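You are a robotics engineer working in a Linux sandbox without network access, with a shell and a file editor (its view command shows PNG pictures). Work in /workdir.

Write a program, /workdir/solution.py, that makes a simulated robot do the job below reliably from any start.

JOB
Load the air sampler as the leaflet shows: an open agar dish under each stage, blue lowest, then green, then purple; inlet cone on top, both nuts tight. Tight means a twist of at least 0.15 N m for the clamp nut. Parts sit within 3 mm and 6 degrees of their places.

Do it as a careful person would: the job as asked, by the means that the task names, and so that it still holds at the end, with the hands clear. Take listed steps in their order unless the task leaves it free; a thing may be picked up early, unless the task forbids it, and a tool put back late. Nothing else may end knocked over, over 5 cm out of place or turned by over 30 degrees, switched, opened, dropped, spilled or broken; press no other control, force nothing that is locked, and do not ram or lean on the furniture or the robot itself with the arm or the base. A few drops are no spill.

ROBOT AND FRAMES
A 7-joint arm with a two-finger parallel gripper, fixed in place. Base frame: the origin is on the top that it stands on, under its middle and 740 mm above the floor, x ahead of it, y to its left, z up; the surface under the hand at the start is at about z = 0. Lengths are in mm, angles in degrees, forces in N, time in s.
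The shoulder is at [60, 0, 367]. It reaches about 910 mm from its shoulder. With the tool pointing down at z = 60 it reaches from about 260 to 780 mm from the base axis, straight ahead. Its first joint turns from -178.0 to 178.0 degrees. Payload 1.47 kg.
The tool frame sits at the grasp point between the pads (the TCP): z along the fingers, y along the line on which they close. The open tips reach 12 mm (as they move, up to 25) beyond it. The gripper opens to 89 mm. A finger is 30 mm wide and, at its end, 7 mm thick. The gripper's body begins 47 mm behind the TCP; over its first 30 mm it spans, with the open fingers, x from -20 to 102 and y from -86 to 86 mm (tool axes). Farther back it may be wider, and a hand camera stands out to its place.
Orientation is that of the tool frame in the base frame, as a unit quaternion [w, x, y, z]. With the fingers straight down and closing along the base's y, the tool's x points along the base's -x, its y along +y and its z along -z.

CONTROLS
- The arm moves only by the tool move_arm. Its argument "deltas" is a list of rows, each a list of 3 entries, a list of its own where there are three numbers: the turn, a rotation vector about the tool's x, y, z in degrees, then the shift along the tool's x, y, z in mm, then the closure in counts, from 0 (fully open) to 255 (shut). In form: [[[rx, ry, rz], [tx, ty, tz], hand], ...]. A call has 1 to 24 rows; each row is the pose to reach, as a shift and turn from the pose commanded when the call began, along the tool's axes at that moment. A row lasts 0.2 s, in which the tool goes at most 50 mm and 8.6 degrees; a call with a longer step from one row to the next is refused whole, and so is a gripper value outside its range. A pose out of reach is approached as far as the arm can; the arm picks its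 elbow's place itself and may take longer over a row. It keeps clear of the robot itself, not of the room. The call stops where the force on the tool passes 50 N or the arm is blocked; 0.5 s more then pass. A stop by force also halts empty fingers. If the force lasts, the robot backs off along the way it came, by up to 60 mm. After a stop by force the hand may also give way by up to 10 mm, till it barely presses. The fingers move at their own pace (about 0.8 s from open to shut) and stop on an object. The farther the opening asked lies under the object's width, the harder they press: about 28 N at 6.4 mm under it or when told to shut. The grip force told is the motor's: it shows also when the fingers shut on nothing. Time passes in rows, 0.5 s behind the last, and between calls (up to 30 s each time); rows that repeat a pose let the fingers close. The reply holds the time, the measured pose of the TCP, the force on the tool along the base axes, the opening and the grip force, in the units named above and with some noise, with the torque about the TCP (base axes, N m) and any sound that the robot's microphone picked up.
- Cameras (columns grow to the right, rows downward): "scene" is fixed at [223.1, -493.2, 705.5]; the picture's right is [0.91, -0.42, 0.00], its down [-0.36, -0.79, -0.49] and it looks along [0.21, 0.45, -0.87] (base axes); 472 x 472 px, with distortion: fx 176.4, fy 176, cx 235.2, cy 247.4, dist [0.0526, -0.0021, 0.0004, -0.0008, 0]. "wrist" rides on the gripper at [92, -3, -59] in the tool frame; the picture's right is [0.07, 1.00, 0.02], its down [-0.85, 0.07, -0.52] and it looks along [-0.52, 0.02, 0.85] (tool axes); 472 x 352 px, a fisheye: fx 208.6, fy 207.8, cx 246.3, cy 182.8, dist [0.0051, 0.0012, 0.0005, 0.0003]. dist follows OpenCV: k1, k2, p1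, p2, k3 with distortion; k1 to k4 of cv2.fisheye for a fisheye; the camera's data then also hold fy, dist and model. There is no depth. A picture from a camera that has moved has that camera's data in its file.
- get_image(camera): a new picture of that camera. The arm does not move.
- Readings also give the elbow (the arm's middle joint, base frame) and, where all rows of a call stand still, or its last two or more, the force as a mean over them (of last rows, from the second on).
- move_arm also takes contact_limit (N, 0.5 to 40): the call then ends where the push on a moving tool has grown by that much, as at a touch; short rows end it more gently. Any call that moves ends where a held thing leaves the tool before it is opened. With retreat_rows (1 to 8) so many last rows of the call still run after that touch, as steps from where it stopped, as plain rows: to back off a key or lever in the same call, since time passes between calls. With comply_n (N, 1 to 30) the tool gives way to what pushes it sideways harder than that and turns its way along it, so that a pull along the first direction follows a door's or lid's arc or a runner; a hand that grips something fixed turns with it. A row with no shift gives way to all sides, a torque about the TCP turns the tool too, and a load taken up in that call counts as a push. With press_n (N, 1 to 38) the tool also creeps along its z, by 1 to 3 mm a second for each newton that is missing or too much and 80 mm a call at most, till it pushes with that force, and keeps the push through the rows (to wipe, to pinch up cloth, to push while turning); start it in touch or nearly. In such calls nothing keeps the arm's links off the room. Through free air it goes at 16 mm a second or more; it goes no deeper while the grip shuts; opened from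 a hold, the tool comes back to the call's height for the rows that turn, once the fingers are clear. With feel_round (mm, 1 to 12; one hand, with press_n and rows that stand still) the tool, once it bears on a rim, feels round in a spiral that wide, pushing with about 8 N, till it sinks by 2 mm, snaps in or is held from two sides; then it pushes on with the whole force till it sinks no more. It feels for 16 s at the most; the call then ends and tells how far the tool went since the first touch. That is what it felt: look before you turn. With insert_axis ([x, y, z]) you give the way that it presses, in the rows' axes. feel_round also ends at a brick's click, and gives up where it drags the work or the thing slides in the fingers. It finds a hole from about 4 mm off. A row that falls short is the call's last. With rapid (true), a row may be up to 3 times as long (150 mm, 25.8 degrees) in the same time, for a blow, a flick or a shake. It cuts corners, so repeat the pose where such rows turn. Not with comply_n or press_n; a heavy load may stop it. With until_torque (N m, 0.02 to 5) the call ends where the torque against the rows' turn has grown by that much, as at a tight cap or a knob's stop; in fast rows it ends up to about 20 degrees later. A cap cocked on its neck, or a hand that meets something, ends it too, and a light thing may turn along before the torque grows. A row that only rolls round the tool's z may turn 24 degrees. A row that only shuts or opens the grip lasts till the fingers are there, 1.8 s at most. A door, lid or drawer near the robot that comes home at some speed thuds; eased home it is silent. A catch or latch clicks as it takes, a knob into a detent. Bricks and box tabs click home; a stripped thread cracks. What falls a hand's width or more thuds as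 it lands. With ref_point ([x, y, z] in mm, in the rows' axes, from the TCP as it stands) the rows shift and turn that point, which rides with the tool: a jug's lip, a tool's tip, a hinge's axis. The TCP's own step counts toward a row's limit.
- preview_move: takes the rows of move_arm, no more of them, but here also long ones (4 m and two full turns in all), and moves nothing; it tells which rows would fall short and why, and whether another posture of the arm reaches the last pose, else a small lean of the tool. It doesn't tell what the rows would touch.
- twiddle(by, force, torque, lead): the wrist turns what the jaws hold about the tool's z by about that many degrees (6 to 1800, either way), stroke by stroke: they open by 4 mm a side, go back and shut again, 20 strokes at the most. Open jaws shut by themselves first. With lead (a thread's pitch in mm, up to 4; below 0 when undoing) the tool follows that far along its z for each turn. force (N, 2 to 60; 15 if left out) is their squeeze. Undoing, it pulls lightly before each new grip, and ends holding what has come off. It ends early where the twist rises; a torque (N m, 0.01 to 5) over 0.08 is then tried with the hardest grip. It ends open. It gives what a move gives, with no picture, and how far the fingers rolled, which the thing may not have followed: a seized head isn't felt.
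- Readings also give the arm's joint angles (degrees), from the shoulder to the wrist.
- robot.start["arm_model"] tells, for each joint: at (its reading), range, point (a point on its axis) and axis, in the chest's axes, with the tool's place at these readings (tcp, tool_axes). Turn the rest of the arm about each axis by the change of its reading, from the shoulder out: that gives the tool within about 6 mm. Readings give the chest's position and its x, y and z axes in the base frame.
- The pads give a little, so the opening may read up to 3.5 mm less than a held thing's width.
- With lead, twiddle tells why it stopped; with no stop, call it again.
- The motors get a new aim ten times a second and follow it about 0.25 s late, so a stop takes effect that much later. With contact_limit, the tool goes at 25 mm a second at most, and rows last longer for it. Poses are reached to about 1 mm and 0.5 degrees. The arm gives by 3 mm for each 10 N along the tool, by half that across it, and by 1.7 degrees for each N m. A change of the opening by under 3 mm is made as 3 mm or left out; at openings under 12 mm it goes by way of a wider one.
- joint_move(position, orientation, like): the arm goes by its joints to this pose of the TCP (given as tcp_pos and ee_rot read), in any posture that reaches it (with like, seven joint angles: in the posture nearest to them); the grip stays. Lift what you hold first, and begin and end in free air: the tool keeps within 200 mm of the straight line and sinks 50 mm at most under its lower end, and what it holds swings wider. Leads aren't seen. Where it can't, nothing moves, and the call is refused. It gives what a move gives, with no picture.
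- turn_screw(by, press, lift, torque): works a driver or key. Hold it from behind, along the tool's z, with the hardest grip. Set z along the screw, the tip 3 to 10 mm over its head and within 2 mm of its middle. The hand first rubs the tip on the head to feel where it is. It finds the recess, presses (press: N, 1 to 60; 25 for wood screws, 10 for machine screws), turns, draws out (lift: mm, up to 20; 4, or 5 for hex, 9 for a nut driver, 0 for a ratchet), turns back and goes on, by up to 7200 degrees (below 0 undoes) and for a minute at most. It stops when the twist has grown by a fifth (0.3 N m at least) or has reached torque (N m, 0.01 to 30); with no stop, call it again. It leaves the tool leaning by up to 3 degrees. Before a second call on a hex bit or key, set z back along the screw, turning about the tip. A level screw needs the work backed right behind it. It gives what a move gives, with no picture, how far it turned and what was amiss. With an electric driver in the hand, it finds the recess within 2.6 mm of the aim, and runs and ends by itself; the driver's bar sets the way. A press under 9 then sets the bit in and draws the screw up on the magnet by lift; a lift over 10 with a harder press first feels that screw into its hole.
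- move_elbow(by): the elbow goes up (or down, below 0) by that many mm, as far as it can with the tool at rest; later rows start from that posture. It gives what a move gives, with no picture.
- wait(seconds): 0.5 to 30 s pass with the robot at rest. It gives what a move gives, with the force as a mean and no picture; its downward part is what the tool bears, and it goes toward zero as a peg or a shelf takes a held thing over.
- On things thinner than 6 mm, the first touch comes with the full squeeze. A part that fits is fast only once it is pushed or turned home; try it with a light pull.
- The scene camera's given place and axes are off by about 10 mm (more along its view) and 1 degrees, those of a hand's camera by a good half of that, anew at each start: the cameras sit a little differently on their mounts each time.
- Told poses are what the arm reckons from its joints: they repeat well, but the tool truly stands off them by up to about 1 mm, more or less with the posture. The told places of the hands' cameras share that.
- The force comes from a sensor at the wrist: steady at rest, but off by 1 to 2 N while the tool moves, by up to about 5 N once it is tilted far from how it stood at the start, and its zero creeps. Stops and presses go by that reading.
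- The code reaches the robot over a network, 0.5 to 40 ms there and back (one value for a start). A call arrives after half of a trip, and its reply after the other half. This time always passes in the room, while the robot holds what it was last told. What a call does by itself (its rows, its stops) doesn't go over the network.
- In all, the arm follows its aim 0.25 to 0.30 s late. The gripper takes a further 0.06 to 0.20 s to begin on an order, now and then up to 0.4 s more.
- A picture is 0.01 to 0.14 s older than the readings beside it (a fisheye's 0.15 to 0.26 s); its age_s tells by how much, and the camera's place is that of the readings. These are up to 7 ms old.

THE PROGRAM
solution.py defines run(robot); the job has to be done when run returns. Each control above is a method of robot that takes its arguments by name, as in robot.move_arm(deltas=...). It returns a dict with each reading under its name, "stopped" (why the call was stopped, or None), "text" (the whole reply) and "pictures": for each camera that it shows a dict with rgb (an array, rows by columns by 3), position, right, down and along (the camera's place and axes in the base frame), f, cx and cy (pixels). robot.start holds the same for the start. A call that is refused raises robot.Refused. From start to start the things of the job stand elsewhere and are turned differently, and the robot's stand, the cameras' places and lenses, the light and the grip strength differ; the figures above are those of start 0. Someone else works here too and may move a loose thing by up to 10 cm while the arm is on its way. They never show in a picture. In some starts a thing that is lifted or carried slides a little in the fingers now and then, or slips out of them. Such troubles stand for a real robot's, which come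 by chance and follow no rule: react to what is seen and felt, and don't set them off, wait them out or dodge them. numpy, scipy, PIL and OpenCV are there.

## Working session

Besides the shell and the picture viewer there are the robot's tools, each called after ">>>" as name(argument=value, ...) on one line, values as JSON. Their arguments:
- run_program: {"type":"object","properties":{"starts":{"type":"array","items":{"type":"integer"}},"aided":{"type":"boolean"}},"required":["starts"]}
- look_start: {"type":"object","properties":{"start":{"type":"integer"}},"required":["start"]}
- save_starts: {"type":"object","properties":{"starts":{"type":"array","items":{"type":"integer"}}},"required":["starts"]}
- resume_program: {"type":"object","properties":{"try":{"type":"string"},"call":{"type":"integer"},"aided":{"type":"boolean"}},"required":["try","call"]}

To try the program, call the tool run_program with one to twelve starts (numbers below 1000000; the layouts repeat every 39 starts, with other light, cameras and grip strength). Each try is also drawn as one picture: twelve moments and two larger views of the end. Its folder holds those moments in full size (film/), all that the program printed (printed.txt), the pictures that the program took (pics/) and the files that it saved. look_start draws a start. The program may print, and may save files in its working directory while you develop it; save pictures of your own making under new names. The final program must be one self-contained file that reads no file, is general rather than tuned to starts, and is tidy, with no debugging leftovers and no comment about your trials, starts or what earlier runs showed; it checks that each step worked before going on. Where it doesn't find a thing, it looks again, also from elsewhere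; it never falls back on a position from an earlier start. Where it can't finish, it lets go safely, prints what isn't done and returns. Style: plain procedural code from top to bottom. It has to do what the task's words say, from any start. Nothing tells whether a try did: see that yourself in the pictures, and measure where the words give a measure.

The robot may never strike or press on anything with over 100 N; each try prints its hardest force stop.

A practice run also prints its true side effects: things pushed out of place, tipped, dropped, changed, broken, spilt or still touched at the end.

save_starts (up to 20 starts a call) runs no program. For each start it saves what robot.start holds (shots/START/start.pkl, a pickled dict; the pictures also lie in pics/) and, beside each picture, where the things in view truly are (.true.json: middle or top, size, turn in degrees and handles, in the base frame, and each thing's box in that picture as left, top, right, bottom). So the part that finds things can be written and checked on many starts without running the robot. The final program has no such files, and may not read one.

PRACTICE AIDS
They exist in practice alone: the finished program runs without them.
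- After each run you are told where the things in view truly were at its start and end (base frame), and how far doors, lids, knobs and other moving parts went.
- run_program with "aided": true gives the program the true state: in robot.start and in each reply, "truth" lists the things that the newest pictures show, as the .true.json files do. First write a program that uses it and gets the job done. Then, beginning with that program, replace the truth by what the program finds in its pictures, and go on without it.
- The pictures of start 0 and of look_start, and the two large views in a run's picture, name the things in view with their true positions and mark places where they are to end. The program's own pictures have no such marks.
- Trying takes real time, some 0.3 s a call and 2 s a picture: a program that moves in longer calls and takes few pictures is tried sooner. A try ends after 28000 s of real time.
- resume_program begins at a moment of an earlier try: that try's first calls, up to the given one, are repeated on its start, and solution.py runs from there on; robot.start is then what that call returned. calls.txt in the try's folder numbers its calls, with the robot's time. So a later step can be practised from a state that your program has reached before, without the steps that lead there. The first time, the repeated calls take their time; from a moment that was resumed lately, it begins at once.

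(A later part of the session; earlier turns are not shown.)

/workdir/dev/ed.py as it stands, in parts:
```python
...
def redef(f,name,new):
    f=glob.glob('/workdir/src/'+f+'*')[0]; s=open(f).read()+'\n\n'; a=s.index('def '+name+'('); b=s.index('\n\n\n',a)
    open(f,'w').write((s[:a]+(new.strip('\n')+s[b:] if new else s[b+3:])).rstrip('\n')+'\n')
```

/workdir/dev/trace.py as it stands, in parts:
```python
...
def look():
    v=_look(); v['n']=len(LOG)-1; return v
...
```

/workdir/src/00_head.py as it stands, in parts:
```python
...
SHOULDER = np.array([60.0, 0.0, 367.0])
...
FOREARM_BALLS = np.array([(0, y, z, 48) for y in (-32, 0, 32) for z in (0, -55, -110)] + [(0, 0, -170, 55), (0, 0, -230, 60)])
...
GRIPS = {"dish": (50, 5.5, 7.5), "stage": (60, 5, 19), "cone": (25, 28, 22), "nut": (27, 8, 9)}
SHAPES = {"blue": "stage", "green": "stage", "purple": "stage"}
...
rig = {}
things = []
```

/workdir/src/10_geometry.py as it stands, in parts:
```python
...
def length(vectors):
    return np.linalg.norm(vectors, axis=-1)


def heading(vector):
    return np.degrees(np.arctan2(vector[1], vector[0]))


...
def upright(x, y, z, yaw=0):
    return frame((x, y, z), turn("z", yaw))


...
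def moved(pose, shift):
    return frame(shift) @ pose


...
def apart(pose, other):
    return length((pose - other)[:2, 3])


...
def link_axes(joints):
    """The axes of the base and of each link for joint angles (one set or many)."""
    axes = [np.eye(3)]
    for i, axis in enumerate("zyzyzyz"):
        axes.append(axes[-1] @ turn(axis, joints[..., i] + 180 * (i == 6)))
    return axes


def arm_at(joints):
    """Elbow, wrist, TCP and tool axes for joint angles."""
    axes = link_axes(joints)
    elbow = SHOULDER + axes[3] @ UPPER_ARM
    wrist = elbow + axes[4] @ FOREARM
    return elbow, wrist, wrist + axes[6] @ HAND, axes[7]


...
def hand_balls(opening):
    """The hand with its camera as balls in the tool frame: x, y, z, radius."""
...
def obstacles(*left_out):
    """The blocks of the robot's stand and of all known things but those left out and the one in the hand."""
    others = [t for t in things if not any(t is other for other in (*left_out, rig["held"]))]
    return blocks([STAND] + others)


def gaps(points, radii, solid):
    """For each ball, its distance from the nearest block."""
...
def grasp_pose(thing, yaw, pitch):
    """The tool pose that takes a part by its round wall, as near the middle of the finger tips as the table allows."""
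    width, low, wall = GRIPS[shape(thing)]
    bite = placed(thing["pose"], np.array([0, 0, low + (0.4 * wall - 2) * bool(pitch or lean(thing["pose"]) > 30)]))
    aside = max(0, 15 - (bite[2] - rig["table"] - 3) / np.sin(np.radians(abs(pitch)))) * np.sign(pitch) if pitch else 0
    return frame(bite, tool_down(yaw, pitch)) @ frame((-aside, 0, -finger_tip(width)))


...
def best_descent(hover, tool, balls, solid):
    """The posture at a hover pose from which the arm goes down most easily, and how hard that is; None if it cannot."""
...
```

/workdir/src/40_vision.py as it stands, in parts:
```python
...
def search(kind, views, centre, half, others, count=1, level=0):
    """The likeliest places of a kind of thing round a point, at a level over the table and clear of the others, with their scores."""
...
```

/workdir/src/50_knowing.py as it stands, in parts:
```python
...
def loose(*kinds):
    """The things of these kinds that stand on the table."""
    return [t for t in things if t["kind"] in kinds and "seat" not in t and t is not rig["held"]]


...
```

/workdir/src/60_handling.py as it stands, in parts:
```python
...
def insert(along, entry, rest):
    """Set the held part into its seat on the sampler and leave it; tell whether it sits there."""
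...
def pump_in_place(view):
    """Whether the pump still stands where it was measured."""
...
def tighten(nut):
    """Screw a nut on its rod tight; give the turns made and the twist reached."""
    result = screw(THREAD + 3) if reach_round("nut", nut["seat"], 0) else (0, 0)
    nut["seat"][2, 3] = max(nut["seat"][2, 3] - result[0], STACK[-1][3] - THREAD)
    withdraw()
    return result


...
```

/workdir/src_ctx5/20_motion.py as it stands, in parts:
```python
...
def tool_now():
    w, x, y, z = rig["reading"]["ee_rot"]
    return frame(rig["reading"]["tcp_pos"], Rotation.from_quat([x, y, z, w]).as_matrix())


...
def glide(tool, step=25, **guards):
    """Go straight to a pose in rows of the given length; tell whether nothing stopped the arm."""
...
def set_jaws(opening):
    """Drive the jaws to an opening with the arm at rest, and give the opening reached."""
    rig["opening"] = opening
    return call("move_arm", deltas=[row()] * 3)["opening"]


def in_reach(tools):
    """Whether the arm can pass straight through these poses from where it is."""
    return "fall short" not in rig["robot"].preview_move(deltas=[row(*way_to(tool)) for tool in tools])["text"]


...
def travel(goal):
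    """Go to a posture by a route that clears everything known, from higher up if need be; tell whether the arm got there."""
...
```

```bash
cd /workdir && cat src/30_camera.py src/40_vision.py
```

```text
# ---------------------------------------------------------------- the wrist camera

def look():
    """Let the arm come to rest and take a picture."""
    call("wait", seconds=0.5)
    return make_view(rig["robot"].get_image(camera="wrist")["pictures"]["wrist"], tool_now(), rig["reading"]["opening"])


def make_view(picture, tool, opening):
    """A picture balanced to a grey table, with its camera's data."""
    axes = Rotation.from_matrix(np.column_stack([picture["right"], picture["down"], picture["along"]])).as_matrix()
    view = {"told": frame(picture["position"], axes), "tool": tool, "opening": opening, "lens": list(picture["dist"][:4]),
            "focus": np.array([picture["f"], picture["fy"]]), "middle": np.array([picture["cx"], picture["cy"]])}
    rgb = np.asarray(picture["rgb"], np.float32)
    lit = (cv2.blur(rgb.max(2), (5, 5)) > 14).astype(np.uint8)
    inside = cv2.fillConvexPoly(0 * lit, cv2.convexHull(cv2.findNonZero(lit)), 1)
    view["inside"] = cv2.erode(inside, np.ones((7, 7)), borderValue=0).astype(np.float32)
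    view["rgb"] = cv2.GaussianBlur(rgb / np.median(rgb[beside_hand(view) > 0], axis=0), (0, 0), 0.7)
    view["edges"] = edge_field(view["rgb"])
    return view


def beside_hand(view):
    """A mask of the pixels that the hand does not cover."""
    mask = view["inside"].copy()
    for ball in hand_balls(view["opening"]):
        centre = placed(view["tool"], ball[:3])
        if ball[2] > -100 and abs(ball[0]) < 30:
            size = 4 + 1.15 * view["focus"][0] * ball[3] / length(centre - view["told"][:3, 3])
            cv2.circle(mask, pixels(view, centre).astype(int).tolist(), int(size), 0, -1)
    return mask


def camera(view):
    """Where the camera truly was: its told pose, set right by the calibration of its mount."""
    return view["told"] @ rig["mount"]


def pixels(view, points):
    local = placed(np.linalg.inv(camera(view)), points)
    off_axis = np.hypot(local[..., 0], local[..., 1]) + 1e-9
    angle = np.arctan2(off_axis, local[..., 2])
    radius = angle * np.polyval(view["lens"][::-1] + [1], angle * angle)
    return local[..., :2] * (radius / off_axis)[..., None] * view["focus"] + view["middle"]


def sample(image, where, how=cv2.INTER_LINEAR):
    return cv2.remap(image, where.astype(np.float32), None, how)


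# ---------------------------------------------------------------- outlines, and finding and fitting them

def ring(radius, z, x=0, first=0, last=360):
    """Points along a level arc, each with its tangent."""
    count = max(10, int(radius * (last - first) / 170))
    axes = turn("z", first + (last - first) * (np.arange(count) + 0.5) / count)
    return np.hstack([axes[:, :, 0] * radius + (x, 0, z), axes[:, :, 1]])


def bar(a, b, count):
    """Points along a straight edge, each with its tangent."""
    along = np.subtract(b, a)
    return np.array([[*(a + along * (k + 0.5) / count), *(along / length(along))] for k in range(count)])


def outline(name, eye=None):
    """The edges of a shape in its own frame as they show from the eye; without one, those that show from all round."""
    edges, posts = [], []
    side = 0 if eye is None else heading(eye)
    near, far = (0, side - 88, side + 88), (0, side + 92, side + 268)
    if name in EARED:
        low, high = (7, 17) if name == "stage" else (0, 10)
        for s in (1, -1):
            edges += [ring(3.3, high if eye is None or eye[2] > low else low, 50 * s)] + [ring(9.75, z, 50 * s, -10 - 90 * s, 190 - 90 * s) for z in (low, high)]
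            edges += [bar((31 * s, y, z), (45 * s, y, z), 5) for y in (8.8, -8.8) for z in (low, high)]
    if name == "stage":
        rim, sieve = (24, 24) if eye is None else (24, 20.4) if eye[2] > 12 else (0, 17)
        edges += [ring(30, 24), ring(30, 0), ring(26.1, rim, *near), ring(26.1, sieve, *far)]
        posts = [(0, 30, 1, 23)]
    elif name == "cone":
        edges += [ring(12.5, 50), ring(9.1, 50), ring(30, 10), ring(30, 0)]
        posts = [(0, 12.5, 26, 49)]
    elif name == "nut":
        edges, posts = [ring(13.5, 16.7), ring(2.8, 16.7), ring(13.4, 5), ring(7.7, 0), ring(2.8, 0)], [(0, 13.5, 5, 17), (0, 7.8, -1, 5)]
    elif name == "dish":
        edges = [ring(22.8, 10)] if eye is None else [ring(24.1, 6.1, *far), ring(22.6, 13, *near), ring(24.8, 0.9, *near)]
    elif name == "pump":
        edges, posts = [ring(30, 62), ring(26.2, 62)], [(50, 3, 66, 155), (-50, 3, 66, 155)]
        for s in (1, -1):
            edges += [bar((-70, 59.2 * s, 45.7), (70, 59.2 * s, 45.7), 24), bar((74.3 * s, -55, 45.7), (74.3 * s, 55, 45.7), 20)]
    elif name == "leaflet":
        return np.vstack([bar((0, -210, 3), (0, 210, 3), 16)] + [bar((0, y, 3), (100, y, 179), 8) for y in (210, -210)])
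    elif name == "fingers":
        return np.vstack([edge for y in (44.6, -44) for edge in (
            bar((15.2, y, 10), (-14.1, y, 10), 10), bar((-14.1, y, 8), (-14.1, y, -16), 8), bar((15.2, 1.02 * y, 10), (15.2, 1.14 * y, 10), 4))])
    if eye is None:
        return np.vstack([edge for edge in edges if edge[0, 2] >= 10])
    for x, radius, low, high in posts:
        away = np.subtract(eye, (x, 0, 0))[:2]
        if length(away) > 1.2 * radius:
            sides = heading(away) + np.degrees(np.arccos(radius / length(away))) * np.array([1, -1])
            edges += [bar(p + (x, 0, low), p + (x, 0, high), (high - low) // 3) for p in turn("z", sides)[:, :, 0] * radius]
    return np.vstack(edges)


def in_sight(view, points, solid, heights=(1, 2, 4, *range(7, 170, 6))):
    """Whether the lines from points up to the camera pass all blocks."""
    sight = camera(view)[:3, 3] - points
    shares = np.minimum(np.array(heights) / np.maximum(sight[..., 2:], 30), 0.9)
    return gaps(points[..., None, :] + sight[..., None, :] * shares[..., None], 0, solid).min(-1) > -0.1


def past_hand(view, points):
    """Whether the lines from the camera to points pass the hand."""
    balls, eye = hand_balls(view["opening"]), camera(view)[:3, 3]
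    centres, sight = placed(view["tool"], balls[:, :3]) - eye, points - eye
    shares = np.clip(sight @ centres.T / length(sight)[:, None] ** 2, 0.2, 1)
    return (length(centres - sight[:, None] * shares[..., None]) > balls[:, 3]).all(1)


def edge_field(rgb):
    """For each pixel the direction of its edge, as a doubled angle, of a length between 0 (none) and 1 (clear)."""
    shade = np.log(rgb + 0.15)
    gx, gy = cv2.Scharr(shade, -1, 1, 0, scale=1 / 32), cv2.Scharr(shade, -1, 0, 1, scale=1 / 32)
    xx, yy, xy = (cv2.transform(product, np.full((1, 3), 1 / 3)) for product in (gx * gx, gy * gy, gx * gy))
    return np.stack([xx - yy, 2 * xy]) / (xx + yy + 0.03 ** 2)


def mark_field(rgb, kind, cell):
    """For each pixel, how well it agrees with a thing's mark: its hue, or darker than what lies round it."""
    red, green, blue = cv2.split(np.log(rgb + 0.08))
    if kind in HUES:
        strength, hue = cv2.cartToPolar(red - green, blue - (red + green) / 2, angleInDegrees=True)
        return np.clip(strength / 0.25 - 0.4, 0, 1) * np.clip(3 - np.abs(wrap(hue - HUES[kind])) / 11, 0, 1)
    size = int(21 / cell) * 2 + 1
    return np.clip((cv2.morphologyEx(green, cv2.MORPH_CLOSE, np.ones((size, size))) - green - 0.1) / 0.7, 0, 1.4)


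def seen_from_above(views, weights, grid, height, feature):
    """The weighted mean over the views of a feature of their pictures, each laid onto a level plane."""
    points = np.dstack([grid, np.full(grid.shape[:2], rig["table"] + height)])
    return sum(feature(sample(view["rgb"], pixels(view, points))) * weight for view, weight in zip(views, weights))


def view_weights(views, grid, height, solid):
    """How much each view has to say on each cell of a level grid; the shares add up to nearly 1 where it is well seen."""
    points = np.dstack([grid, np.full(grid.shape[:2], rig["table"] + height)])[1::3, 1::3]
    weights = []
    for view in views:
        sight = camera(view)[:3, 3] - points
        sharpness = (400 * np.maximum(sight[..., 2], 0) / length(sight) ** 2) ** 2
        weight = sharpness * sample(beside_hand(view), pixels(view, points)) * in_sight(view, points, solid, (25, 55, 85))
        weights.append(cv2.resize(weight.astype(np.float32), grid.shape[1::-1]))
    return np.array(weights) / (sum(weights) + 0.04)


def table_grid(centre, half, cell):
    """Cells round a point, a multiple of three of them each way."""
    steps = [cell * np.arange(-3 * (h // (3 * cell)), 3 * (h // (3 * cell))) for h in np.broadcast_to(half, 2)]
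    return np.dstack(np.meshgrid(centre[0] + steps[0], centre[1] + steps[1]))


def gather(fields, offsets, factors):
    """The sum of the fields, each taken at the offsets (in cells) and times its factor there."""
    offsets = np.round(offsets).astype(int)
    edge = np.abs(offsets).max()
    rows, columns = fields[0].shape
    total = np.zeros((rows, columns), np.float32)
    for field, column in zip(fields, factors):
        field = np.pad(field, edge)
        for (x, y), factor in zip(offsets + edge, column):
            cv2.scaleAdd(field[y:y + rows, x:x + columns], float(factor), total, total)
    return total


def search(kind, views, centre, half, others, count=1, level=0):
    """The likeliest places of a kind of thing round a point, at a level over the table and clear of the others, with their scores."""
    name = SHAPES.get(kind, kind)
    cell = 4 if kind == "leaflet" else 2 if np.max(half) < 250 else 3
    grid = table_grid(centre, half, cell)
    edges = outline(name) + (0, 0, level, 0, 0, 0)
    solid = blocks([STAND] + [t for t in others if t["kind"] == "pump"])
    weights = view_weights(views, grid, edges[:, 2].mean(), solid)
    views, weights = [v for v, w in zip(views, weights) if w.max() > 0.1], [w for w in weights if w.max() > 0.1]
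    if not views:
        return []
    layers = [(edges[edges[:, 2] == z], seen_from_above(views, weights, grid, z, edge_field)) for z in np.unique(edges[:, 2])]
    yaws = {"stage": range(0, 180, 6), "cone": range(0, 180, 6), "pump": range(0, 180, 3), "leaflet": np.arange(-100, 100, 1.5)}
    best, best_yaw = np.full(grid.shape[:2], -1, np.float32), np.zeros(grid.shape[:2])
    for yaw in yaws.get(name, [0]):
        score = 0
        for layer, field in layers:
            doubled = 2 * np.radians(heading(layer[:, 3:].T) + yaw + 90)
            score += gather(field, layer[:, :2] @ turn("z", -yaw)[:2, :2] / cell, np.array([np.cos(doubled), np.sin(doubled)]) / len(edges))
        best_yaw[score > best] = yaw
        best = np.maximum(best, score)
    if name in MARKS:
        height, on, beside = MARKS[name]
        field = seen_from_above(views, weights, grid, level + height, lambda rgb: mark_field(rgb, kind, cell))
        on, beside = (np.vstack([ring(r, 0)[:, :2] for r in radii]) / cell for radii in (on, beside))
        mark = gather([field], on, [np.ones(len(on)) / len(on)]) - gather([field], beside, [np.ones(len(beside)) / len(beside)])
        best = (best + mark / 2) * np.clip(mark / 0.15, 0, 1)
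    found, taken = [], blocks([STAND] + others)
    for _ in range(80):
        peak = np.unravel_index(best.argmax(), best.shape)
        thing = {"kind": kind, "pose": upright(*grid[peak], rig["table"] + level, best_yaw[peak]), "score": best[peak]}
        best[length(grid - grid[peak]) < 12] = -1
        above, below = gaps(thing["pose"][:3, 3] + [(0, 0, 9), (0, 0, -2)], 0, taken)
        if above > 8 and (below < 0 or not level):
            found.append(thing)
            if len(found) == count:
                break
    return found


def edge_misses(view, pose, edges, reach, red_inside):
    """Look across each edge for its likeness in the picture: the miss in pixels, its rate with the pose, and a weight."""
    steps = np.vstack([np.zeros(3), np.eye(3)])[:, None] * 0.1
    spots = pixels(view, placed(pose, edges[:, :3] + steps))
    rates = (spots[1:] - spots[0]).transpose(1, 2, 0) / 0.1
    across = np.einsum("nij,nj->ni", rates, edges[:, 3:])[:, ::-1] * (1, -1)
    across /= length(across)[:, None] + 1e-9
    offsets = np.arange(-reach - 0.75, reach + 0.8, 0.25)
    profile = sample(view["rgb"], spots[0][:, None] + across[:, None] * offsets[:, None], cv2.INTER_LANCZOS4)
    redness, offsets = np.maximum(profile @ (1, -0.5, -0.5), 0), offsets[3:-3]
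    slope = np.maximum(redness[:, 4:] - redness[:, :-4], 0) if red_inside else length(profile[:, 4:] - profile[:, :-4])
    crest = (slope[:, 1:-1] >= slope[:, :-2]) & (slope[:, 1:-1] > slope[:, 2:])
    peak = (crest * slope[:, 1:-1] * np.exp(-(offsets / reach) ** 2)).argmax(1)
    each = np.arange(len(edges))
    before, top, after = (slope[each, peak + k] for k in range(3))
    misses = offsets[peak] + 0.125 * np.clip((after - before) / (2 * top - before - after + 1e-9), -1, 1)
    between = (spots[0] + across * misses[:, None])[:, None] - spots[0]
    rivals = (length(between) < 3) & (np.abs(across @ across.T) > 0.9) & (np.abs((between * across).sum(2)) < np.abs(misses)[:, None] - 0.4 * reach)
    contrast = (crest[each, peak] & ~rivals.any(1)) * top / (profile.mean((1, 2)) + 0.3)
    push = np.einsum("ni,nij->nj", across, rates)
    return misses, np.hstack([push, np.radians(np.cross(edges[:, :3], push))]), contrast ** 2 / (contrast ** 2 + 0.06 ** 2)


def visible_edges(view, thing):
    """The edges of a thing that a view shows, past itself, the other things and the hand."""
    edges = outline(shape(thing), placed(np.linalg.inv(thing["pose"]), camera(view)[:3, 3]))
    points = placed(thing["pose"], edges[:, :3])
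    shown = sample(view["inside"] if thing is rig["held"] else beside_hand(view), pixels(view, points)[None])[0] > 0.9
    shown &= in_sight(view, points, blocks([thing])) | (gaps(points, 0, blocks([thing])) < -0.8)
    near = [t for t in things if t is not thing and t["kind"] != "leaflet" and apart(t["pose"], thing["pose"]) < 220]
    return edges[shown][in_sight(view, points[shown], blocks([STAND] + near)) & past_hand(view, points[shown])]


def likeness(thing, view):
    """How well the picture's edges follow the outline of a thing and border its hue, from about 0 (not at all) to 1."""
    edges = visible_edges(view, thing)
    if len(edges) < 8:
        return 0.0
    spots = pixels(view, placed(thing["pose"], edges[:, :3]))
    across = np.radians(heading((pixels(view, placed(thing["pose"], edges[:, :3] + edges[:, 3:] / 10)) - spots).T) + 90)
    field = np.array([sample(part, spots[None])[0] for part in view["edges"]])
    agreement = (field * [np.cos(2 * across), np.sin(2 * across)]).sum(0)
    if thing["kind"] in HUES:
        sides = spots + np.multiply.outer((-2, 0, 2), np.column_stack([np.cos(across), np.sin(across)]))
        agreement *= min(8 * (mark_field(sample(view["rgb"], sides), thing["kind"], 1) > 0.1).any(0).mean(), 1)
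    return agreement.sum() / (len(edges) + 4)


def twist_map(pose):
    """Turns a small shift and turn given in one frame into the same in another, in which the first has this pose."""
    axes, lever = pose[:3, :3], np.radians(np.cross(pose[:3, 3], pose[:3, :3].T).T)
    return np.block([[axes, lever], [np.zeros((3, 3)), axes]])


def fit(bodies, views, spread=(9, 9, 0.05, 0.01, 0.01, 9), reaches=(5, 4, 3, 2, 2, 1.5, 1.5, 1.5), pivot=np.eye(4), calibrate=False):
    """Shift and turn things till their outlines lie on the pictures' edges.

    The spread tells how far they may be off along and about the axes of the pivot, a pose in their own frames.
    With calibrate, the camera's mount and the table's height are set right along with them.
    """
    sightings = [(i, j, visible_edges(view, thing)) for i, thing in enumerate(bodies) for j, view in enumerate(views)
                 if apart(view["told"], thing["pose"]) < 150 + view["told"][2, 3]]
    sightings = [sighting for sighting in sightings if len(sighting[2]) > 8]
    sigma = np.r_[np.array([5, 5, 8, 0.6, 0.6, 0.6, 10]) * (1 if calibrate else 1e-4), np.tile(spread, len(bodies)),
                  np.tile([0.3, 0.3, 0.3, 0.05, 0.05, 0.05], len(views)) * (1 if len(views) > 1 else 1e-3)]
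    total = np.zeros(len(sigma))
    for reach in reaches:
        normal, pull = np.diag(sigma ** -2.0), -total / sigma ** 2
        for i, j, edges in sightings + [(None, j, outline("fingers")) for j in range(len(views)) if calibrate]:
            pose = views[j]["tool"] if i is None else bodies[i]["pose"]
            by_camera = -twist_map(np.linalg.inv(pose) @ camera(views[j]))
            share = np.zeros((6, len(sigma)))
            share[:, :6] = by_camera
            if i is not None:
                sway = slice(7 + 6 * (len(bodies) + j), 13 + 6 * (len(bodies) + j))
                share[:3, 6], share[:, 7 + 6 * i:13 + 6 * i], share[:, sway] = pose[2, :3], twist_map(pivot), by_camera
                pose = pose @ nudge(by_camera @ total[sway])
            misses, rates, weights = edge_misses(views[j], pose, edges, reach, i is not None and bodies[i]["kind"] == "dish")
            rates, weights = rates @ share, 2 * weights / (1 + (3 * misses / reach) ** 2)
            normal += rates.T @ (rates * weights[:, None])
            pull += rates.T @ (misses * weights)
        step = np.linalg.solve(normal, pull)
        total += step
        for i, thing in enumerate(bodies):
            thing["pose"] = thing["pose"] @ pivot @ nudge(step[7 + 6 * i:]) @ np.linalg.inv(pivot)
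        if calibrate:
            rig["mount"], rig["table"] = rig["mount"] @ nudge(step), rig["table"] + step[6]
            for thing in things:
                thing["pose"] = moved(thing["pose"], (0, 0, step[6]))


def calibrate_on_fingers(views):
    """Find how the camera sits on its mount from the open fingers, which stand dark in every picture."""
    view, shade = views[0], np.mean([view["rgb"].mean(2) for view in views], axis=0)
    edge = outline("fingers")[:, :3]
    inward = np.column_stack([0 * edge[:, 0], 2 * np.sign(edge[:, 1]), -2 * (edge[:, 0] > 15)])
    shifts = np.mgrid[-15:16:1.5, -15:16:1.5, -27:28:3].reshape(3, -1).T
    outer, inner = (sample(shade, pixels(view, placed(view["tool"], edge + side) - shifts[:, None] @ camera(view)[:3, :3].T))
                    for side in (-inward, inward))
    rig["mount"] = rig["mount"] @ frame(shifts[np.log((outer + 0.1) / (inner + 0.1)).mean(1).argmax()])
    fit([], views, calibrate=True)
```

```bash
cd /workdir && cat src/50_knowing.py; cat dev/build.sh dev/ed.py dev/lib.py dev/summ.py dev/trace.py dev/truth.py
```

```text
# ---------------------------------------------------------------- knowing where things are

def loose(*kinds):
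    """The things of these kinds that stand on the table."""
    return [t for t in things if t["kind"] in kinds and "seat" not in t and t is not rig["held"]]


def follow_pump():
    for thing in things:
        if "seat" in thing:
            thing["pose"] = loose("pump")[0]["pose"] @ thing["seat"]


def rise():
    """Go straight up, and then in over the middle of the table."""
    glide(moved(tool_now(), (0, 0, 380 - tool_now()[2, 3])), 45)
    home = over_table(heading(tool_now()[:3, 3] - SHOULDER), 340, 380)
    glide(frame(home[:3, 3], tool_now()[:3, :3]), 45)
    hop(postures(home)[0])


def tour():
    """Take pictures all along the table, from other places each time."""
    set_jaws(WIDE_OPEN)
    shift = 13 * rig["tours"] % 40
    rig["tours"] += 1
    stops = [(b, 340, 0) for b in range(-120, 81, 40)] + [(b, 400, -25) for b in range(80, -61, -35)]
    return [look() for bearing, radius, pitch in stops
            if travel(postures(over_table(bearing + shift, radius + shift, 330 - shift, 0, pitch))[0])]


def take_stock(views):
    """Search the pictures for all things that are not known yet."""
    for kind, (count, least) in STOCK.items():
        for _ in range(count - sum(t["kind"] == kind for t in things)):
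            finds = search(kind, views, *TABLE, things)
            things.extend({**find, "tries": 0, "astray": rig["tours"] > 1} for find in finds if find["score"] > least)


def survey():
    """Calibrate the camera and find the things; tell whether the pump is among them."""
    rise()
    for _ in range(3):
        views = tour()
        calibrate_on_fingers(views)
        things[:] = [t for kind in SHAPES for t in search(kind, views, *TABLE, [])]
        fit(things, views, calibrate=True)
        things.clear()
        take_stock(views)
        fit(loose("pump", "cone", "nut"), views, calibrate=True)
        fit(loose("dish", *SHAPES), views)
        rig["work area"] = cv2.convexHull(np.float32([t["pose"][:2, 3] for t in [STAND] + things]))
        if loose("pump") and measure_pump():
            return True
    return False


def pump_views(yaws):
    """Pictures of the pump from those sides that the arm can reach."""
    set_jaws(WIDE_OPEN)
    height = 215 + 25 * any("seat" in t for t in things)
    stops = [postures(loose("pump")[0]["pose"] @ frame((0, 0, height), tool_down(yaw)))[:1] for yaw in yaws]
    stops = [joints[0] for joints in stops if len(joints) and arm_gaps(joints, hand_balls(WIDE_OPEN), obstacles())[0] > 20]
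    return [look() for joints in sorted(stops, key=lambda joints: joints[6]) if travel(joints)]


def measure_pump():
    """Look at the pump from all sides, which also sets the camera's mount and the table's height right."""
    pump, views = loose("pump")[0], pump_views(range(0, 360, 90))
    if not views or not recognise(pump, views[-1]):
        return False
    for _ in range(2):
        fit([pump], views, calibrate=True)
    follow_pump()
    return True


def fit_on_table(thing, views):
    """Slide and turn a thing on the table onto its outline; give its mean likeness."""
    fit([thing], views, reaches=(7, 5, 4, 3, 2, 2, 1.5, 1.5), pivot=np.linalg.inv(thing["pose"]) @ on_table(thing["pose"]))
    return np.mean([likeness(thing, view) for view in views])


def recognise(thing, view):
    """Fit a thing where it was last known, or else find it nearby, lying the same way; tell whether it shows."""
    known = thing["pose"]
    if fit_on_table(thing, [view]) > 0.45:
        return True
    finds = [(1.25 if thing["kind"] == "cone" else 1.0, known)]
    others = [t for t in things if t is not thing and "seat" not in t]
    for found in search(thing["kind"], [view], known[:2, 3], 190, others, 5, level_of(known)):
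        thing["pose"] = on_table(found["pose"]) @ np.linalg.inv(on_table(known)) @ known
        finds.append((found["score"] + fit_on_table(thing, [view]), thing["pose"]))
    thing["pose"] = max(finds, key=lambda find: find[0])[1]
    return thing["pose"] is not known


def check_neighbours(thing, view):
    """Follow up the parts round a thing that a picture shows well, since anyone may have moved them."""
    for other in loose(*GRIPS, *SHAPES):
        if other is not thing and apart(other["pose"], view["told"]) < 1.1 * view["told"][2, 3]:
            if len(visible_edges(view, other)) >= 0.9 * len(outline(shape(other))):
                recognise(other, view)


def look_over(pose, height, rolls):
    """Pictures of a place from several sides, each from as near as the arm gets to a height above it."""
    place, views = (pose[:3, 3] - SHOULDER)[:2], []
    spots = sorted(np.mgrid[270:700:30, height:300:40].reshape(2, -1).T, key=lambda spot: length(spot - (length(place), height)))
    for roll in rolls:
        stops = (postures(over_table(heading(place), *spot, roll))[:1] for spot in spots)
        stop = next((joints for joints in stops if len(joints) and arm_gaps(joints, hand_balls(WIDE_OPEN), obstacles())[0] > 20), [])
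        views += [look() for joints in stop if travel(joints)]
    return views


def see_how_it_lies(thing, views):
    """Try each way in which a part can rest, and then leaning on something; give the likeness of the best."""
    middle, floor, finds = np.array([0, 0, 10]), rig["table"] + level_of(thing["pose"]), []
    spot = upright(*placed(thing["pose"], middle), heading(thing["pose"][:3, 0]))
    for tilt in RESTS[shape(thing)][0]:
        for yaw in range(0, 360, 20 if tilt % 180 else 360):
            pose = spot @ frame(rotation=turn("z", yaw) @ turn("x", tilt)) @ frame(-middle)
            thing["pose"] = moved(pose, (0, 0, floor - lowest(np.eye(4), part_balls(thing, pose))))
            finds.append((fit_on_table(thing, views), thing["pose"]))
    thing["pose"] = max(finds, key=lambda find: find[0])[1]
    for _ in views[1:]:
        fit([thing], views, (6, 6, 6, 9, 9, 9 if shape(thing) in EARED else 0.01), (9, 7, 5, 4, 3, 2, 2, 1.5), frame(middle))
        finds.append((np.mean([likeness(thing, view) for view in views]) - 0.12, thing["pose"]))
    best, thing["pose"] = max(finds, key=lambda find: find[0])
    return best


def find_again(thing):
    """Look for a part on the table and on the pump, and then closely at how it lies; forget it if it does not show."""
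    set_jaws(WIDE_OPEN)
    last, thing["astray"] = on_table(thing["pose"]), False
    for roll in (0, 70, -70):
        for view in look_over(last, 220, [roll]):
            check_neighbours(thing, view)
            for level in (0, PUMP_TOP):
                thing["pose"] = moved(last, (0, 0, level))
                if recognise(thing, view) and see_how_it_lies(thing, look_over(thing["pose"], 80 + level, (-110, 0, 110)) or [view]) > 0.35:
                    return
    things[:] = [t for t in things if t is not thing]
#!/bin/bash
# usage: build.sh [extra files appended]
cd /workdir; cat src/[0-9]*.py "$@" > solution.py
import glob
def sub(f,a,b):
    f=glob.glob('/workdir/src/'+f+'*')[0] if f[0].isdigit() else '/workdir/'+f
    s=open(f).read(); assert s.count(a)==1,(f,a,s.count(a)); open(f,'w').write(s.replace(a,b))
def redef(f,name,new):
    f=glob.glob('/workdir/src/'+f+'*')[0]; s=open(f).read()+'\n\n'; a=s.index('def '+name+'('); b=s.index('\n\n\n',a)
    open(f,'w').write((s[:a]+(new.strip('\n')+s[b:] if new else s[b+3:])).rstrip('\n')+'\n')
from scipy.optimize import least_squares
import glob,json,time,pickle,sys,os
for f in sorted(glob.glob('/workdir/src/[0-9]*.py'))+['/workdir/dev/truth.py']: exec(compile(open(f).read(),f,'exec'))
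np.set_printoptions(suppress=True,precision=2,linewidth=190)
cv2.setNumThreads(1)
def mont(ims,w,out='/workdir/dev/v.png'):
    h=max(i.shape[0] for i in ims); W=max(i.shape[1] for i in ims)
    ims=[cv2.copyMakeBorder(i,0,h-i.shape[0],0,W-i.shape[1],cv2.BORDER_CONSTANT) for i in ims]
    while len(ims)%w: ims.append(ims[0]*0)
    cv2.imwrite(out,np.vstack([np.hstack(ims[i:i+w]) for i in range(0,len(ims),w)]))
def runs(pat='0*'):
    return sorted([d for d in glob.glob(f'/workdir/runs/{pat}') if os.path.exists(d+'/log.pkl')],key=lambda d:int(d.split('start')[1]))
def load(d):
    rig.update(mount=frame(),table=-5,held=None); things.clear()
    L=pickle.load(open(d+'/log.pkl','rb')); T=[]; V=[]
    for l in L:
        if l['tag']=='survey' : merge_truth(l['truth'],T)
        else: merge_truth([t for t in l['truth'] if t['name']=='leaflet'],T)
        v=make_view(l['pic'],l['tool'],l['opening']); v.update(tag=l['tag'],raw=l['pic']['rgb'],truth=l['truth'],log=l); V.append(v)
    return V,T
def bgr(v,g=1): return np.ascontiguousarray(np.clip(255*(v['rgb'][...,::-1]*.55)**g,0,255).astype(np.uint8))
def vec(T): return np.r_[T[:3,3],Rotation.from_matrix(T[:3,:3]).as_rotvec(degrees=True)]
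def crop(v,P,size=360,pad=10,draw=True,label='',g=.8):
    u=pixels(v,P); c=(u.max(0)+u.min(0))/2; h=(u.max(0)-u.min(0)).max()/2+pad; s=size/2/h
    im=cv2.warpAffine(bgr(v,g),np.array([[s,0,size/2-s*c[0]],[0,s,size/2-s*c[1]]]),(size,size),flags=cv2.INTER_CUBIC)
    if draw:
        for p in u: cv2.circle(im,tuple(int(round(a)) for a in size/2+s*(p-c)),1,(0,255,255),-1)
    cv2.putText(im,label,(3,14),0,.45,(0,0,255)); return im
def err(t,T):
    c=[o for o in T if o['kind']==t['kind']]
    if not c: return np.zeros(3)*np.nan
    o=min(c,key=lambda o:length((o['pose']-t['pose'])[:2,3]))
    return np.r_[(t['pose']-o['pose'])[:2,3],0 if t['kind'] in('dish','nut') else wrap(2*(heading(t['pose'][:3,0])-heading(o['pose'][:3,0])))/2]
def refcal(d,V,dz=2.3):
    M,z=pickle.load(open(d+'/ref.pkl','rb')); v=V[0]
    rig['mount']=np.linalg.inv(v['told'])@moved(v['told']@M,-v['tool'][:3,2]*dz); rig['table']=z+dz
def logof(d): return pickle.load(open(f'/workdir/runs/{d}/log.pkl' if d[0]!='/' else d+'/log.pkl','rb'))
def restore(l):
    T,R=pickle.loads(pickle.dumps(l['state'])); things[:]=T; rig.update(R)
    v=make_view(l['pic'],l['tool'],l['opening']); v.update(tag=l['tag'],truth=l['truth'],raw=l['pic']['rgb']); return v
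def true_of(t,v):
    c=[x for x in map(true_thing,v['truth'] or []) if x and x['kind']==t['kind']]
    return min(c,key=lambda x:length((x['pose']-t['pose'])[:3,3])) if c else None
import sys,glob,re
for d in sorted(glob.glob(f'/workdir/runs/{sys.argv[1]}_*'),key=lambda d:int(d.split('start')[1])):
    out=[];n=0;odd=[]
    for l in open(d+'/trace.txt'):
        if m:=re.search(r' load\((\w+)',l): out.append(' '+m[1][:2]+':')
        if 'lower() ->' in l and 'STOP' in l: n+=1
        if 'feel_down()' in l: out.append(f"{n}{'' if 'True' in l else 'X'},"); n=0
        if 'pick -> None' in l: out.append('p!')
        if re.search(r'grip\(.*False',l): out.append('g!')
        if ' park(' in l: out.append('P'); 
        if 'park ->' in l: n=0
        if 'centre_dish(' in l: out.append('C')
        if 'find_again(' in l: out.append('F')
        if 'take_stock' in l: out.append('T')
        if 'insert -> False' in l: out.append('i!')
        if re.search(r'see_in_hand.*-> False',l): out.append('h!')
        if re.search(r'seated.*-> False',l): out.append('s!')
        if re.search(r'pump_in_place.*-> False',l): out.append('m!')
        if re.search(r'recognise.*-> False',l): out.append('r!')
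        if m:=re.search(r"tighten -> \['(.*)', '(.*)'\]",l): out.append(f' {m[1]}/{m[2]}')
        if ('!' in l and 'twiddle fingers' not in l) or 'travel(' in l or 'in_reach(' in l or 'sound' in l: odd.append(' '.join(l.split())[:170])
        if 'END' in l: out.append(' t'+l.split()[1])
    print(d.split('/')[-1],''.join(out))
    for o in odd[:int(sys.argv[2]) if len(sys.argv)>2 else 4]: print('     ',o)


# ======== development trace (never part of the final file)
import pickle, time, traceback
np.set_printoptions(suppress=True, precision=1, linewidth=200)
LOG=[]; DEPTH=[0]; NCALL=[0]; TRUE={}
def _v(T): return np.r_[T[:3,3],Rotation.from_matrix(T[:3,:3]).as_rotvec(degrees=True)]
def _p(T): return f"{T[:3,3]} y{heading(T[:3,0]):.1f} l{lean(T):.1f}"
OUT=[]
def say(*a): OUT.append(f"{NCALL[0]:4d} {rig['reading']['time']:6.1f} "+'  '*DEPTH[0]+' '.join(str(x) for x in a))
def _s(x):
    if isinstance(x,dict):
        if 'kind' in x: return x['kind']+'@'+_p(x['pose'])
        if 'rgb' in x: return f"view{x.get('n')}"
        if 'cost' in x: return f"way cost{x['cost']:.0f} lean{lean(x['tool']):.0f} direct={x.get('direct')}"
    if isinstance(x,np.ndarray): return _p(x) if x.shape==(4,4) else str(x)
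    if isinstance(x,tuple): return str([_s(y) for y in x])
    if isinstance(x,list): return f'[{len(x)}]'
    if isinstance(x,float): return f'{x:.2f}'
    return str(x)
def traced(name,before=False,extra=None,args=True,only=None):
    if name not in globals(): return
    f=globals()[name]
    def g(*a,**k):
        s=name+'('+(', '.join(map(_s,a[:args if type(args)==int else 9])) if args else '')+')'
        if before: say(s)
        DEPTH[0]+=1
        try: r=f(*a,**k)
        finally: DEPTH[0]-=1
        if only is None or only(r): say(name if before else s,'->',_s(r),extra(*a) if extra else '')
        return r
    globals()[name]=g
class Spy:
    def __init__(s,r): s.r=r; s.start=r.start; s.Refused=r.Refused
    def __getattr__(s,n):
        def f(**k):
            NCALL[0]+=1
            try: r=getattr(s.r,n)(**k)
            except s.r.Refused as e: say('!REFUSED',n,str(e)[:90]); raise
            odd=[l for l in r['text'].split('\n') if l and l.split(':')[0] not in('stops so far','time','tcp_pos','ee_rot','wrist_force','mean force','moment','opening','grasp_force','joint angles','elbow','chest position','chest axes',"joints allow a turn about the tool's z of")]
            if n=='get_image':
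                LOG.append(dict(pic=r['pictures']['wrist'],tool=tool_now(),opening=rig['reading']['opening'],truth=r.get('truth'),q=joints_now(),call=NCALL[0],tag=' '.join(x.name for x in traceback.extract_stack() if x.name in NAMED),
                    state=pickle.loads(pickle.dumps((things,{k:v for k,v in rig.items() if k not in('robot','reading')})))))
                for t in r.get('truth') or []:
                    if t['tilt']>6 and t['name']!='leaflet' and not rig['held']: say('!TRUE TILT',t['name'],t['centre'],t['tilt'])
            elif odd and n!='preview_move' and not (len(odd)==1 and 'by as much as was asked' in odd[0]): say('!',n,' | '.join(odd)[:260],r.get('tcp_pos'),'op',r.get('opening'),'g',r.get('grasp_force'))
            return r
        return f
NAMED='survey measure_pump find_again pick grip park insert load tighten tour release seated centre_dish'.split()
_look=look
def look():
    v=_look(); v['n']=len(LOG)-1; return v
def _true(thing):
    c=[t for t in map(true_thing,LOG[-1]['truth'] or []) if t and t['kind']==thing['kind']]
    if not c: return ''
    t=min(c,key=lambda t:length((t['pose']-thing['pose'])[:3,3]))
    return f"ERR{(thing['pose']-t['pose'])[:3,3]} yaw{wrap(2*(heading(thing['pose'][:3,0])-heading(t['pose'][:3,0])))/2*(thing['kind'] not in('dish','nut')):.1f} tilt{t['tilt']}"
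def _F(): return f"F{rig['reading']['wrist_force']} M{rig['reading']['moment']} g{rig['reading']['grasp_force']}"+(' STOP' if rig['reading']['stopped'] else '')
for n in('centre_dish','load','pick','park','insert','find_again','tighten','survey','final_check'): traced(n,True)
traced('grip',args=1,extra=lambda *a:f"op{rig['reading']['opening']} "+_F())
traced('measure_pump',extra=lambda:f"{_s(loose('pump')[0])} {_true(loose('pump')[0])} mount{np.round(_v(rig['mount']),2).tolist()} table{rig['table']:.1f}")
traced('take_stock',extra=lambda v:' '.join(f"{t['kind']}{t['pose'][:2,3].round().astype(int)}{t['score']:.2f}" for t in things))
traced('recognise',extra=lambda t,v:f"{_p(t['pose'])} like{likeness(t,v):.2f} {_true(t)}")
traced('see_in_hand',extra=lambda v,*a:f"{rig['in hand'][:3,3]} swing{np.degrees(rig['in hand'][:2,2])} like{likeness(rig['held'],v):.2f} {_true(rig['held'])}" if rig['held'] else 'EMPTY')
traced('screw'); traced('reach_round',args=1)
traced('see_how_it_lies',extra=lambda t,v:f"{_p(t['pose'])} {_true(t)}")
traced('grasps',extra=lambda t:'')
traced('feel_down',args=False,extra=lambda T,*a:f"{a} off{np.round(tool_now()[:3,:2].T@(tool_now()@rig['in hand']-T)[:3,3],2).tolist()} {np.round((tool_now()@rig['in hand']-T)[:2,3],2).tolist()}")
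_lk=likeness; LAST=[0]
def likeness(t,v):
    r=_lk(t,v); LAST[0]=(r,t['pose']); return r
traced('seated',extra=lambda t,s,v,*a:f"off{_v(np.linalg.inv(loose('pump')[0]['pose']@s)@LAST[0][1])} like{LAST[0][0]:.2f} {_true(t)}")
def _pf(v):
    p=loose('pump')[0]; k=p['pose']; fit([p],[v]); s=f"off{np.round(_v(np.linalg.inv(k)@p['pose'])[[0,1,5]],2).tolist()} like{likeness(p,v):.2f} {_true(p)}"; p['pose']=k; return s
traced('pump_in_place',extra=_pf)
traced('carry',args=False)
traced('travel',only=lambda r:not r)
traced('in_reach',only=lambda r:not r)
traced('lower',args=False,extra=lambda T,h,*a:f"of {h} miss{(tool_now()@rig['in hand']-T)[:2,3]} "+_F())
_run=run
def run(robot):
    t0=time.process_time()
    try: _run(Spy(robot))
    finally:
        say('END cpu',round(time.process_time()-t0),'pictures',len(LOG)); pickle.dump(LOG,open('log.pkl','wb')); open('trace.txt','w').write('\n'.join(OUT)+'\n')
NAMES={'blood agar dish':'dish','fine sieve stage':'blue','medium sieve stage':'green','coarse sieve stage':'purple','inlet cone':'cone','clamp nut':'nut','sampler pump':'pump','leaflet':'leaflet'}
def true_thing(t):
    k=NAMES.get(t['name'])
    if not k: return None
    P=upright(*t['centre'][:2],t['foot_top_z'][0],t['yaw'])
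    if k=='leaflet':
        P=P@upright(0,0,0,90)
        if P[:2,0]@P[:2,3]<0: P=P@upright(0,0,0,180)
        P=P@frame((-96,0,0))
    return dict(kind=k,pose=P,tilt=t['tilt'])
def merge_truth(lst,into):
    for t in lst:
        t=true_thing(t)
        if t and not any(o['kind']==t['kind'] and length(o['pose'][:3,3]-t['pose'][:3,3])<4 for o in into): into.append(t)
```

```bash
cd /workdir/dev && cat tr.py | head -30; grep -n "tighten\|reach_round\|measure_pump\|carry\|screw" ../runs/038_start90/trace.txt | cut -c1-220 | tail -30
```

```text
import sys,re
# tr.py run from to : compact trace between call numbers
a,b=int(sys.argv[2]),int(sys.argv[3]); pk=[]
for l in open(f'/workdir/runs/{sys.argv[1]}/trace.txt'):
    w=l.split()
    if not a<=int(w[0])<=b: continue
    s=' '.join(w[2:]).replace('[ ','[').replace(' ]',']')
    if s.startswith('lower()'):
        if 'STOP' in s: pk.append(re.sub(r'lower\(\) -> (\S+)\d of (\S+) miss(\[.*?\]).*',r'\1\3',s))
        continue
    if re.match(r'recognise.*-> True',s) and len(sys.argv)<5 or re.match(r'carry\(\) -> \[|park ->|pick\(|insert\(|load ->',s): continue
    if pk: print('      pecks',' '.join(pk)); pk=[]
    s=re.sub(r'@\[.*?l[\d.]+(?=[,)])','',s); s=re.sub(r' M\[.*?\]','',s); s=re.sub(r'(feel_down.*\)) off.*',r'\1',s)
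    print(w[0],s[:170])
84: 172  257.9     carry() -> [279.1   9.2  82.7] y105.8 l0.0 
114: 213  318.4     carry() -> [279.1   9.2 102.7] y-109.2 l0.0 
137: 247  362.5     carry() -> [279.1   9.2 106.7] y105.8 l0.0 
165: 287  424.4     carry() -> [279.1   9.2 130.7] y-74.2 l0.0 
185: 319  471.8     carry() -> [246.4 222.2  -3.3] y60.2 l0.3 
198: 344  506.5     carry() -> [265.5  57.3 146.7] y-149.2 l0.0 
209: 357  648.2     screw(5.17) -> ['5.17', '0'] 
222: 380  674.7     carry() -> [292.7 -38.9 146.7] y-109.2 l0.0 
239: 399  844.5     screw(5.17) -> ['5.17', '0'] 
243: 404  848.8 tighten(nut@[292.6 -38.9 141.2] y-109.2 l0.0)
245: 409  857.2   reach_round(nut) -> True 
247: 410  886.2   screw(9) -> ['0.68', '0.22'] 
248: 412  888.3 tighten -> ['0.68', '0.22'] 
249: 412  888.3 tighten(nut@[265.5  57.3 141.2] y-149.2 l0.0)
250: 413  889.5   reach_round(nut) -> False 
251: 415  891.5 tighten -> ['0', '0'] 
252: 415  891.5 tighten(nut@[292.6 -38.9 140.7] y-109.2 l0.0)
254: 420  899.1   reach_round(nut) -> True 
256: 421  910.9   screw(9) -> ['0.00', '0.22'] 
257: 423  913.0 tighten -> ['0.00', '0.22'] 
258: 423  913.0 tighten(nut@[265.5  57.3 141.2] y-149.2 l0.0)
259: 424  914.2   reach_round(nut) -> False 
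260: 426  916.2 tighten -> ['0', '0'] 
261: 426  916.2 tighten(nut@[292.6 -38.9 140.7] y-109.2 l0.0)
263: 431  923.0   reach_round(nut) -> True 
265: 432  934.9   screw(9) -> ['0.00', '0.22'] 
266: 434  937.0 tighten -> ['0.00', '0.22'] 
267: 434  937.0 tighten(nut@[265.5  57.3 141.2] y-149.2 l0.0)
268: 435  938.2   reach_round(nut) -> False 
269: 437  940.2 tighten -> ['0', '0'] 
```

```bash
cd /workdir/dev && cat p5.py; ls ../shots | head -50 | tr '\n' ' '; ls ../runs | awk -F_ '{print $1}' | uniq -c | tr '\n' ' '; df -h /workdir | tail -1
```

```text
from lib import *
import lib
# grasp availability on every layout from saved truth
from collections import Counter
C=Counter()
for d in runs('01[4578]*'):
    L=logof(d); i=next((i for i,l in enumerate(L) if 'load' in l['tag']),None)
    if i is None: continue
    restore(L[i]); out=[]
    for t in loose(*GRIPS,*SHAPES):
        t0=time.time(); w=grasps(t)
        if not w or not w[0]['direct']: out.append(f"{t['kind']}:{len(w)}/{round(w[0]['cost']) if w else 0}/{180-round(lean(w[0]['tool'])) if w else ''}")
    print(d.split('start')[1],*out,end=' | ')
0 1 10 11 12 13 14 15 16 17 18 19 2 20 21 22 23 24 25 26 27 28 29 3 30 31 32 33 34 35 36 37 38 4 5 6 7 8 9       1 003       1 004       1 005       1 006       1 007      12 009       1 010       1 011       1 012       1 013       6 014      12 015       1 016      12 017      12 018       1 019       2 020       1 021       1 022       3 023       1 024      12 025       1 026       1 027       1 028       1 029       1 030       1 031       1 032       1 033       1 034       1 035       2 036       2 037      12 038 /dev/vda        252G  7.9G   74G  10% /
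```

```bash
cd /workdir/dev && cp -r ../src ../src_ctx6 && cat > /tmp/ed1.py <<'EOF'
import sys; sys.path.insert(0,'/workdir/dev')
from ed import *
redef('10','arm_gaps','''
def arm_gaps(joints, balls, solid):
    """For each posture, the least clearance of hand, load and forearm from the things and the table.

    The forearm may come nearer to the robot's own column, which the arm keeps clear of by itself.
    """
    _, wrist, tcp, axes = arm_at(joints)
    forearm = wrist[:, None] + FOREARM_BALLS[:, :3] @ link_axes(joints)[5].transpose(0, 2, 1)
    points = np.hstack([tcp[:, None] + balls[:, :3] @ axes.transpose(0, 2, 1), forearm])
    by_column = length((forearm - SHOULDER)[..., :2]) < 140
    radii = np.hstack([np.tile(balls[:, 3], (len(joints), 1)), FOREARM_BALLS[:, 3] - 18 * by_column])
    return np.minimum(gaps(points, radii, solid), points[..., 2] - radii - rig["table"]).min(1)
''')
redef('60','reach_round','''
def reach_round(kind, seat, yaw):
    """Put the open fingers round a part in its seat, as near this angle to the rods as the arm can; tell whether they got there."""
    pump = loose("pump")[0]["pose"]
    balls = hand_balls(set_jaws(GRIPS[kind][0] + 11))
    for askew in (0, 15, -15, 30, -30, 45, -45) if kind == "nut" else (0,):
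        tools = [grasp_pose({"kind": kind, "pose": pump @ seat}, heading(pump[:3, 0]) + yaw + askew + side, 0) for side in (0, 180)]
        ways = [best_descent(moved(tool, (0, 0, rig["table"] + 232 - tool[2, 3])), tool, balls, obstacles()) for tool in tools]
        for way in sorted(filter(None, ways), key=lambda way: way["cost"]):
            if travel(way["joints"]) and in_reach([way["tool"]]) and pump_in_place(look()):
                return glide(way["tool"], 4, contact_limit=5)
    return False
''')
redef('70','tighten_both','''
def tighten_both():
    """Tighten the nuts in turn until neither gives any more; tell whether both are tight."""
    nuts = sorted((t for t in things if t["kind"] == "nut" and "seat" in t), key=lambda nut: apart(nut["pose"], tool_now()) - 50 * nut["seat"][2, 3])
    other_firm = False
    for count, nut in enumerate(nuts * 4):
        turns, twist = tighten(nut)
        firm = twist >= 0.17 and turns < 0.25
        if firm and other_firm and count >= 2:
            return True
        other_firm = firm
    return False
''')
EOF
python3 /tmp/ed1.py && cat > p6.py <<'EOF'
from lib import *
# can every seat be reached on every layout (with the pump jittered)?
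import itertools
seen={}
for d in sorted(glob.glob('/workdir/runs/0[123]*')):
    s=int(d.split('start')[1])%39
    if s in seen or not os.path.exists(d+'/trace.txt'): continue
    m=re.search(r'measure_pump\(\) -> True pump@\[(.*?)\] y(\S+)',open(d+'/trace.txt').read())
    if m: seen[s]=[*map(float,m[1].split()),float(m[2])]
print(len(seen))
rng=np.random.default_rng(0)
for s,(x,y,z,yaw) in sorted(seen.items()):
    worst={}
    for k in range(4):
        j=rng.uniform(-1,1,4)*(14,14,8,3)*(k>0)
        P=upright(x+j[0],y+j[1],z+j[2],yaw+j[3]); things[:]=[dict(kind='pump',pose=P)]; rig.update(table=P[2,3],held=None)
        for name,kind,seat,yaws,top in [('nutA','nut',upright(50,0,145),[0],232),('nutB','nut',upright(-50,0,145),[0],232),('dish+','dish',upright(0,0,58),[40],232),('dish-','dish',upright(0,0,58),[-40],232),('blue','blue',upright(0,0,62),[0],205),('cone','cone',upright(0,0,134),[0,90],230)]:
            tools=[grasp_pose(dict(kind=kind,pose=P@seat),heading(P[:3,0])+a+b,0) for a in yaws for b in (0,180)]
            ways=[best_descent(moved(t,(0,0,rig['table']+top-t[2,3])),t,hand_balls(GRIPS[SHAPES.get(kind,kind)][0]+11),obstacles()) for t in tools]
            c=min([w['cost'] for w in ways if w],default=999); worst[name]=max(worst.get(name,0),c)
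    print(s,round(x),round(y),round(yaw),{k:round(v) for k,v in worst.items() if v>70})
EOF
python3 p6.py
```

```text
39
0 352 216 72 {}
1 306 170 107 {}
2 320 -302 54 {}
3 431 29 44 {}
4 355 42 110 {}
5 461 17 42 {}
6 371 58 140 {}
7 376 275 101 {}
8 419 148 143 {}
9 287 -192 35 {}
10 362 279 91 {}
11 410 160 103 {'nutB': 85}
12 280 10 106 {'nutA': 145, 'dish+': 999, 'dish-': 999, 'blue': 999, 'cone': 89}
13 525 -150 27 {}
14 334 99 100 {}
15 352 2 92 {}
16 374 24 125 {}
17 304 -18 90 {}
18 407 -32 10 {}
19 376 -46 62 {}
20 260 -129 80 {'dish+': 95, 'dish-': 97, 'blue': 84}
21 333 43 125 {}
22 308 -51 83 {}
23 460 -152 30 {}
24 352 10 104 {}
25 329 49 99 {}
26 257 387 136 {}
27 357 250 104 {}
28 355 166 106 {}
29 380 65 117 {}
30 344 301 83 {'nutB': 999}
31 357 124 79 {}
32 374 9 80 {}
33 337 126 77 {}
34 348 62 103 {}
35 606 118 82 {}
36 352 135 88 {}
37 420 -69 21 {}
38 437 -133 42 {}
```

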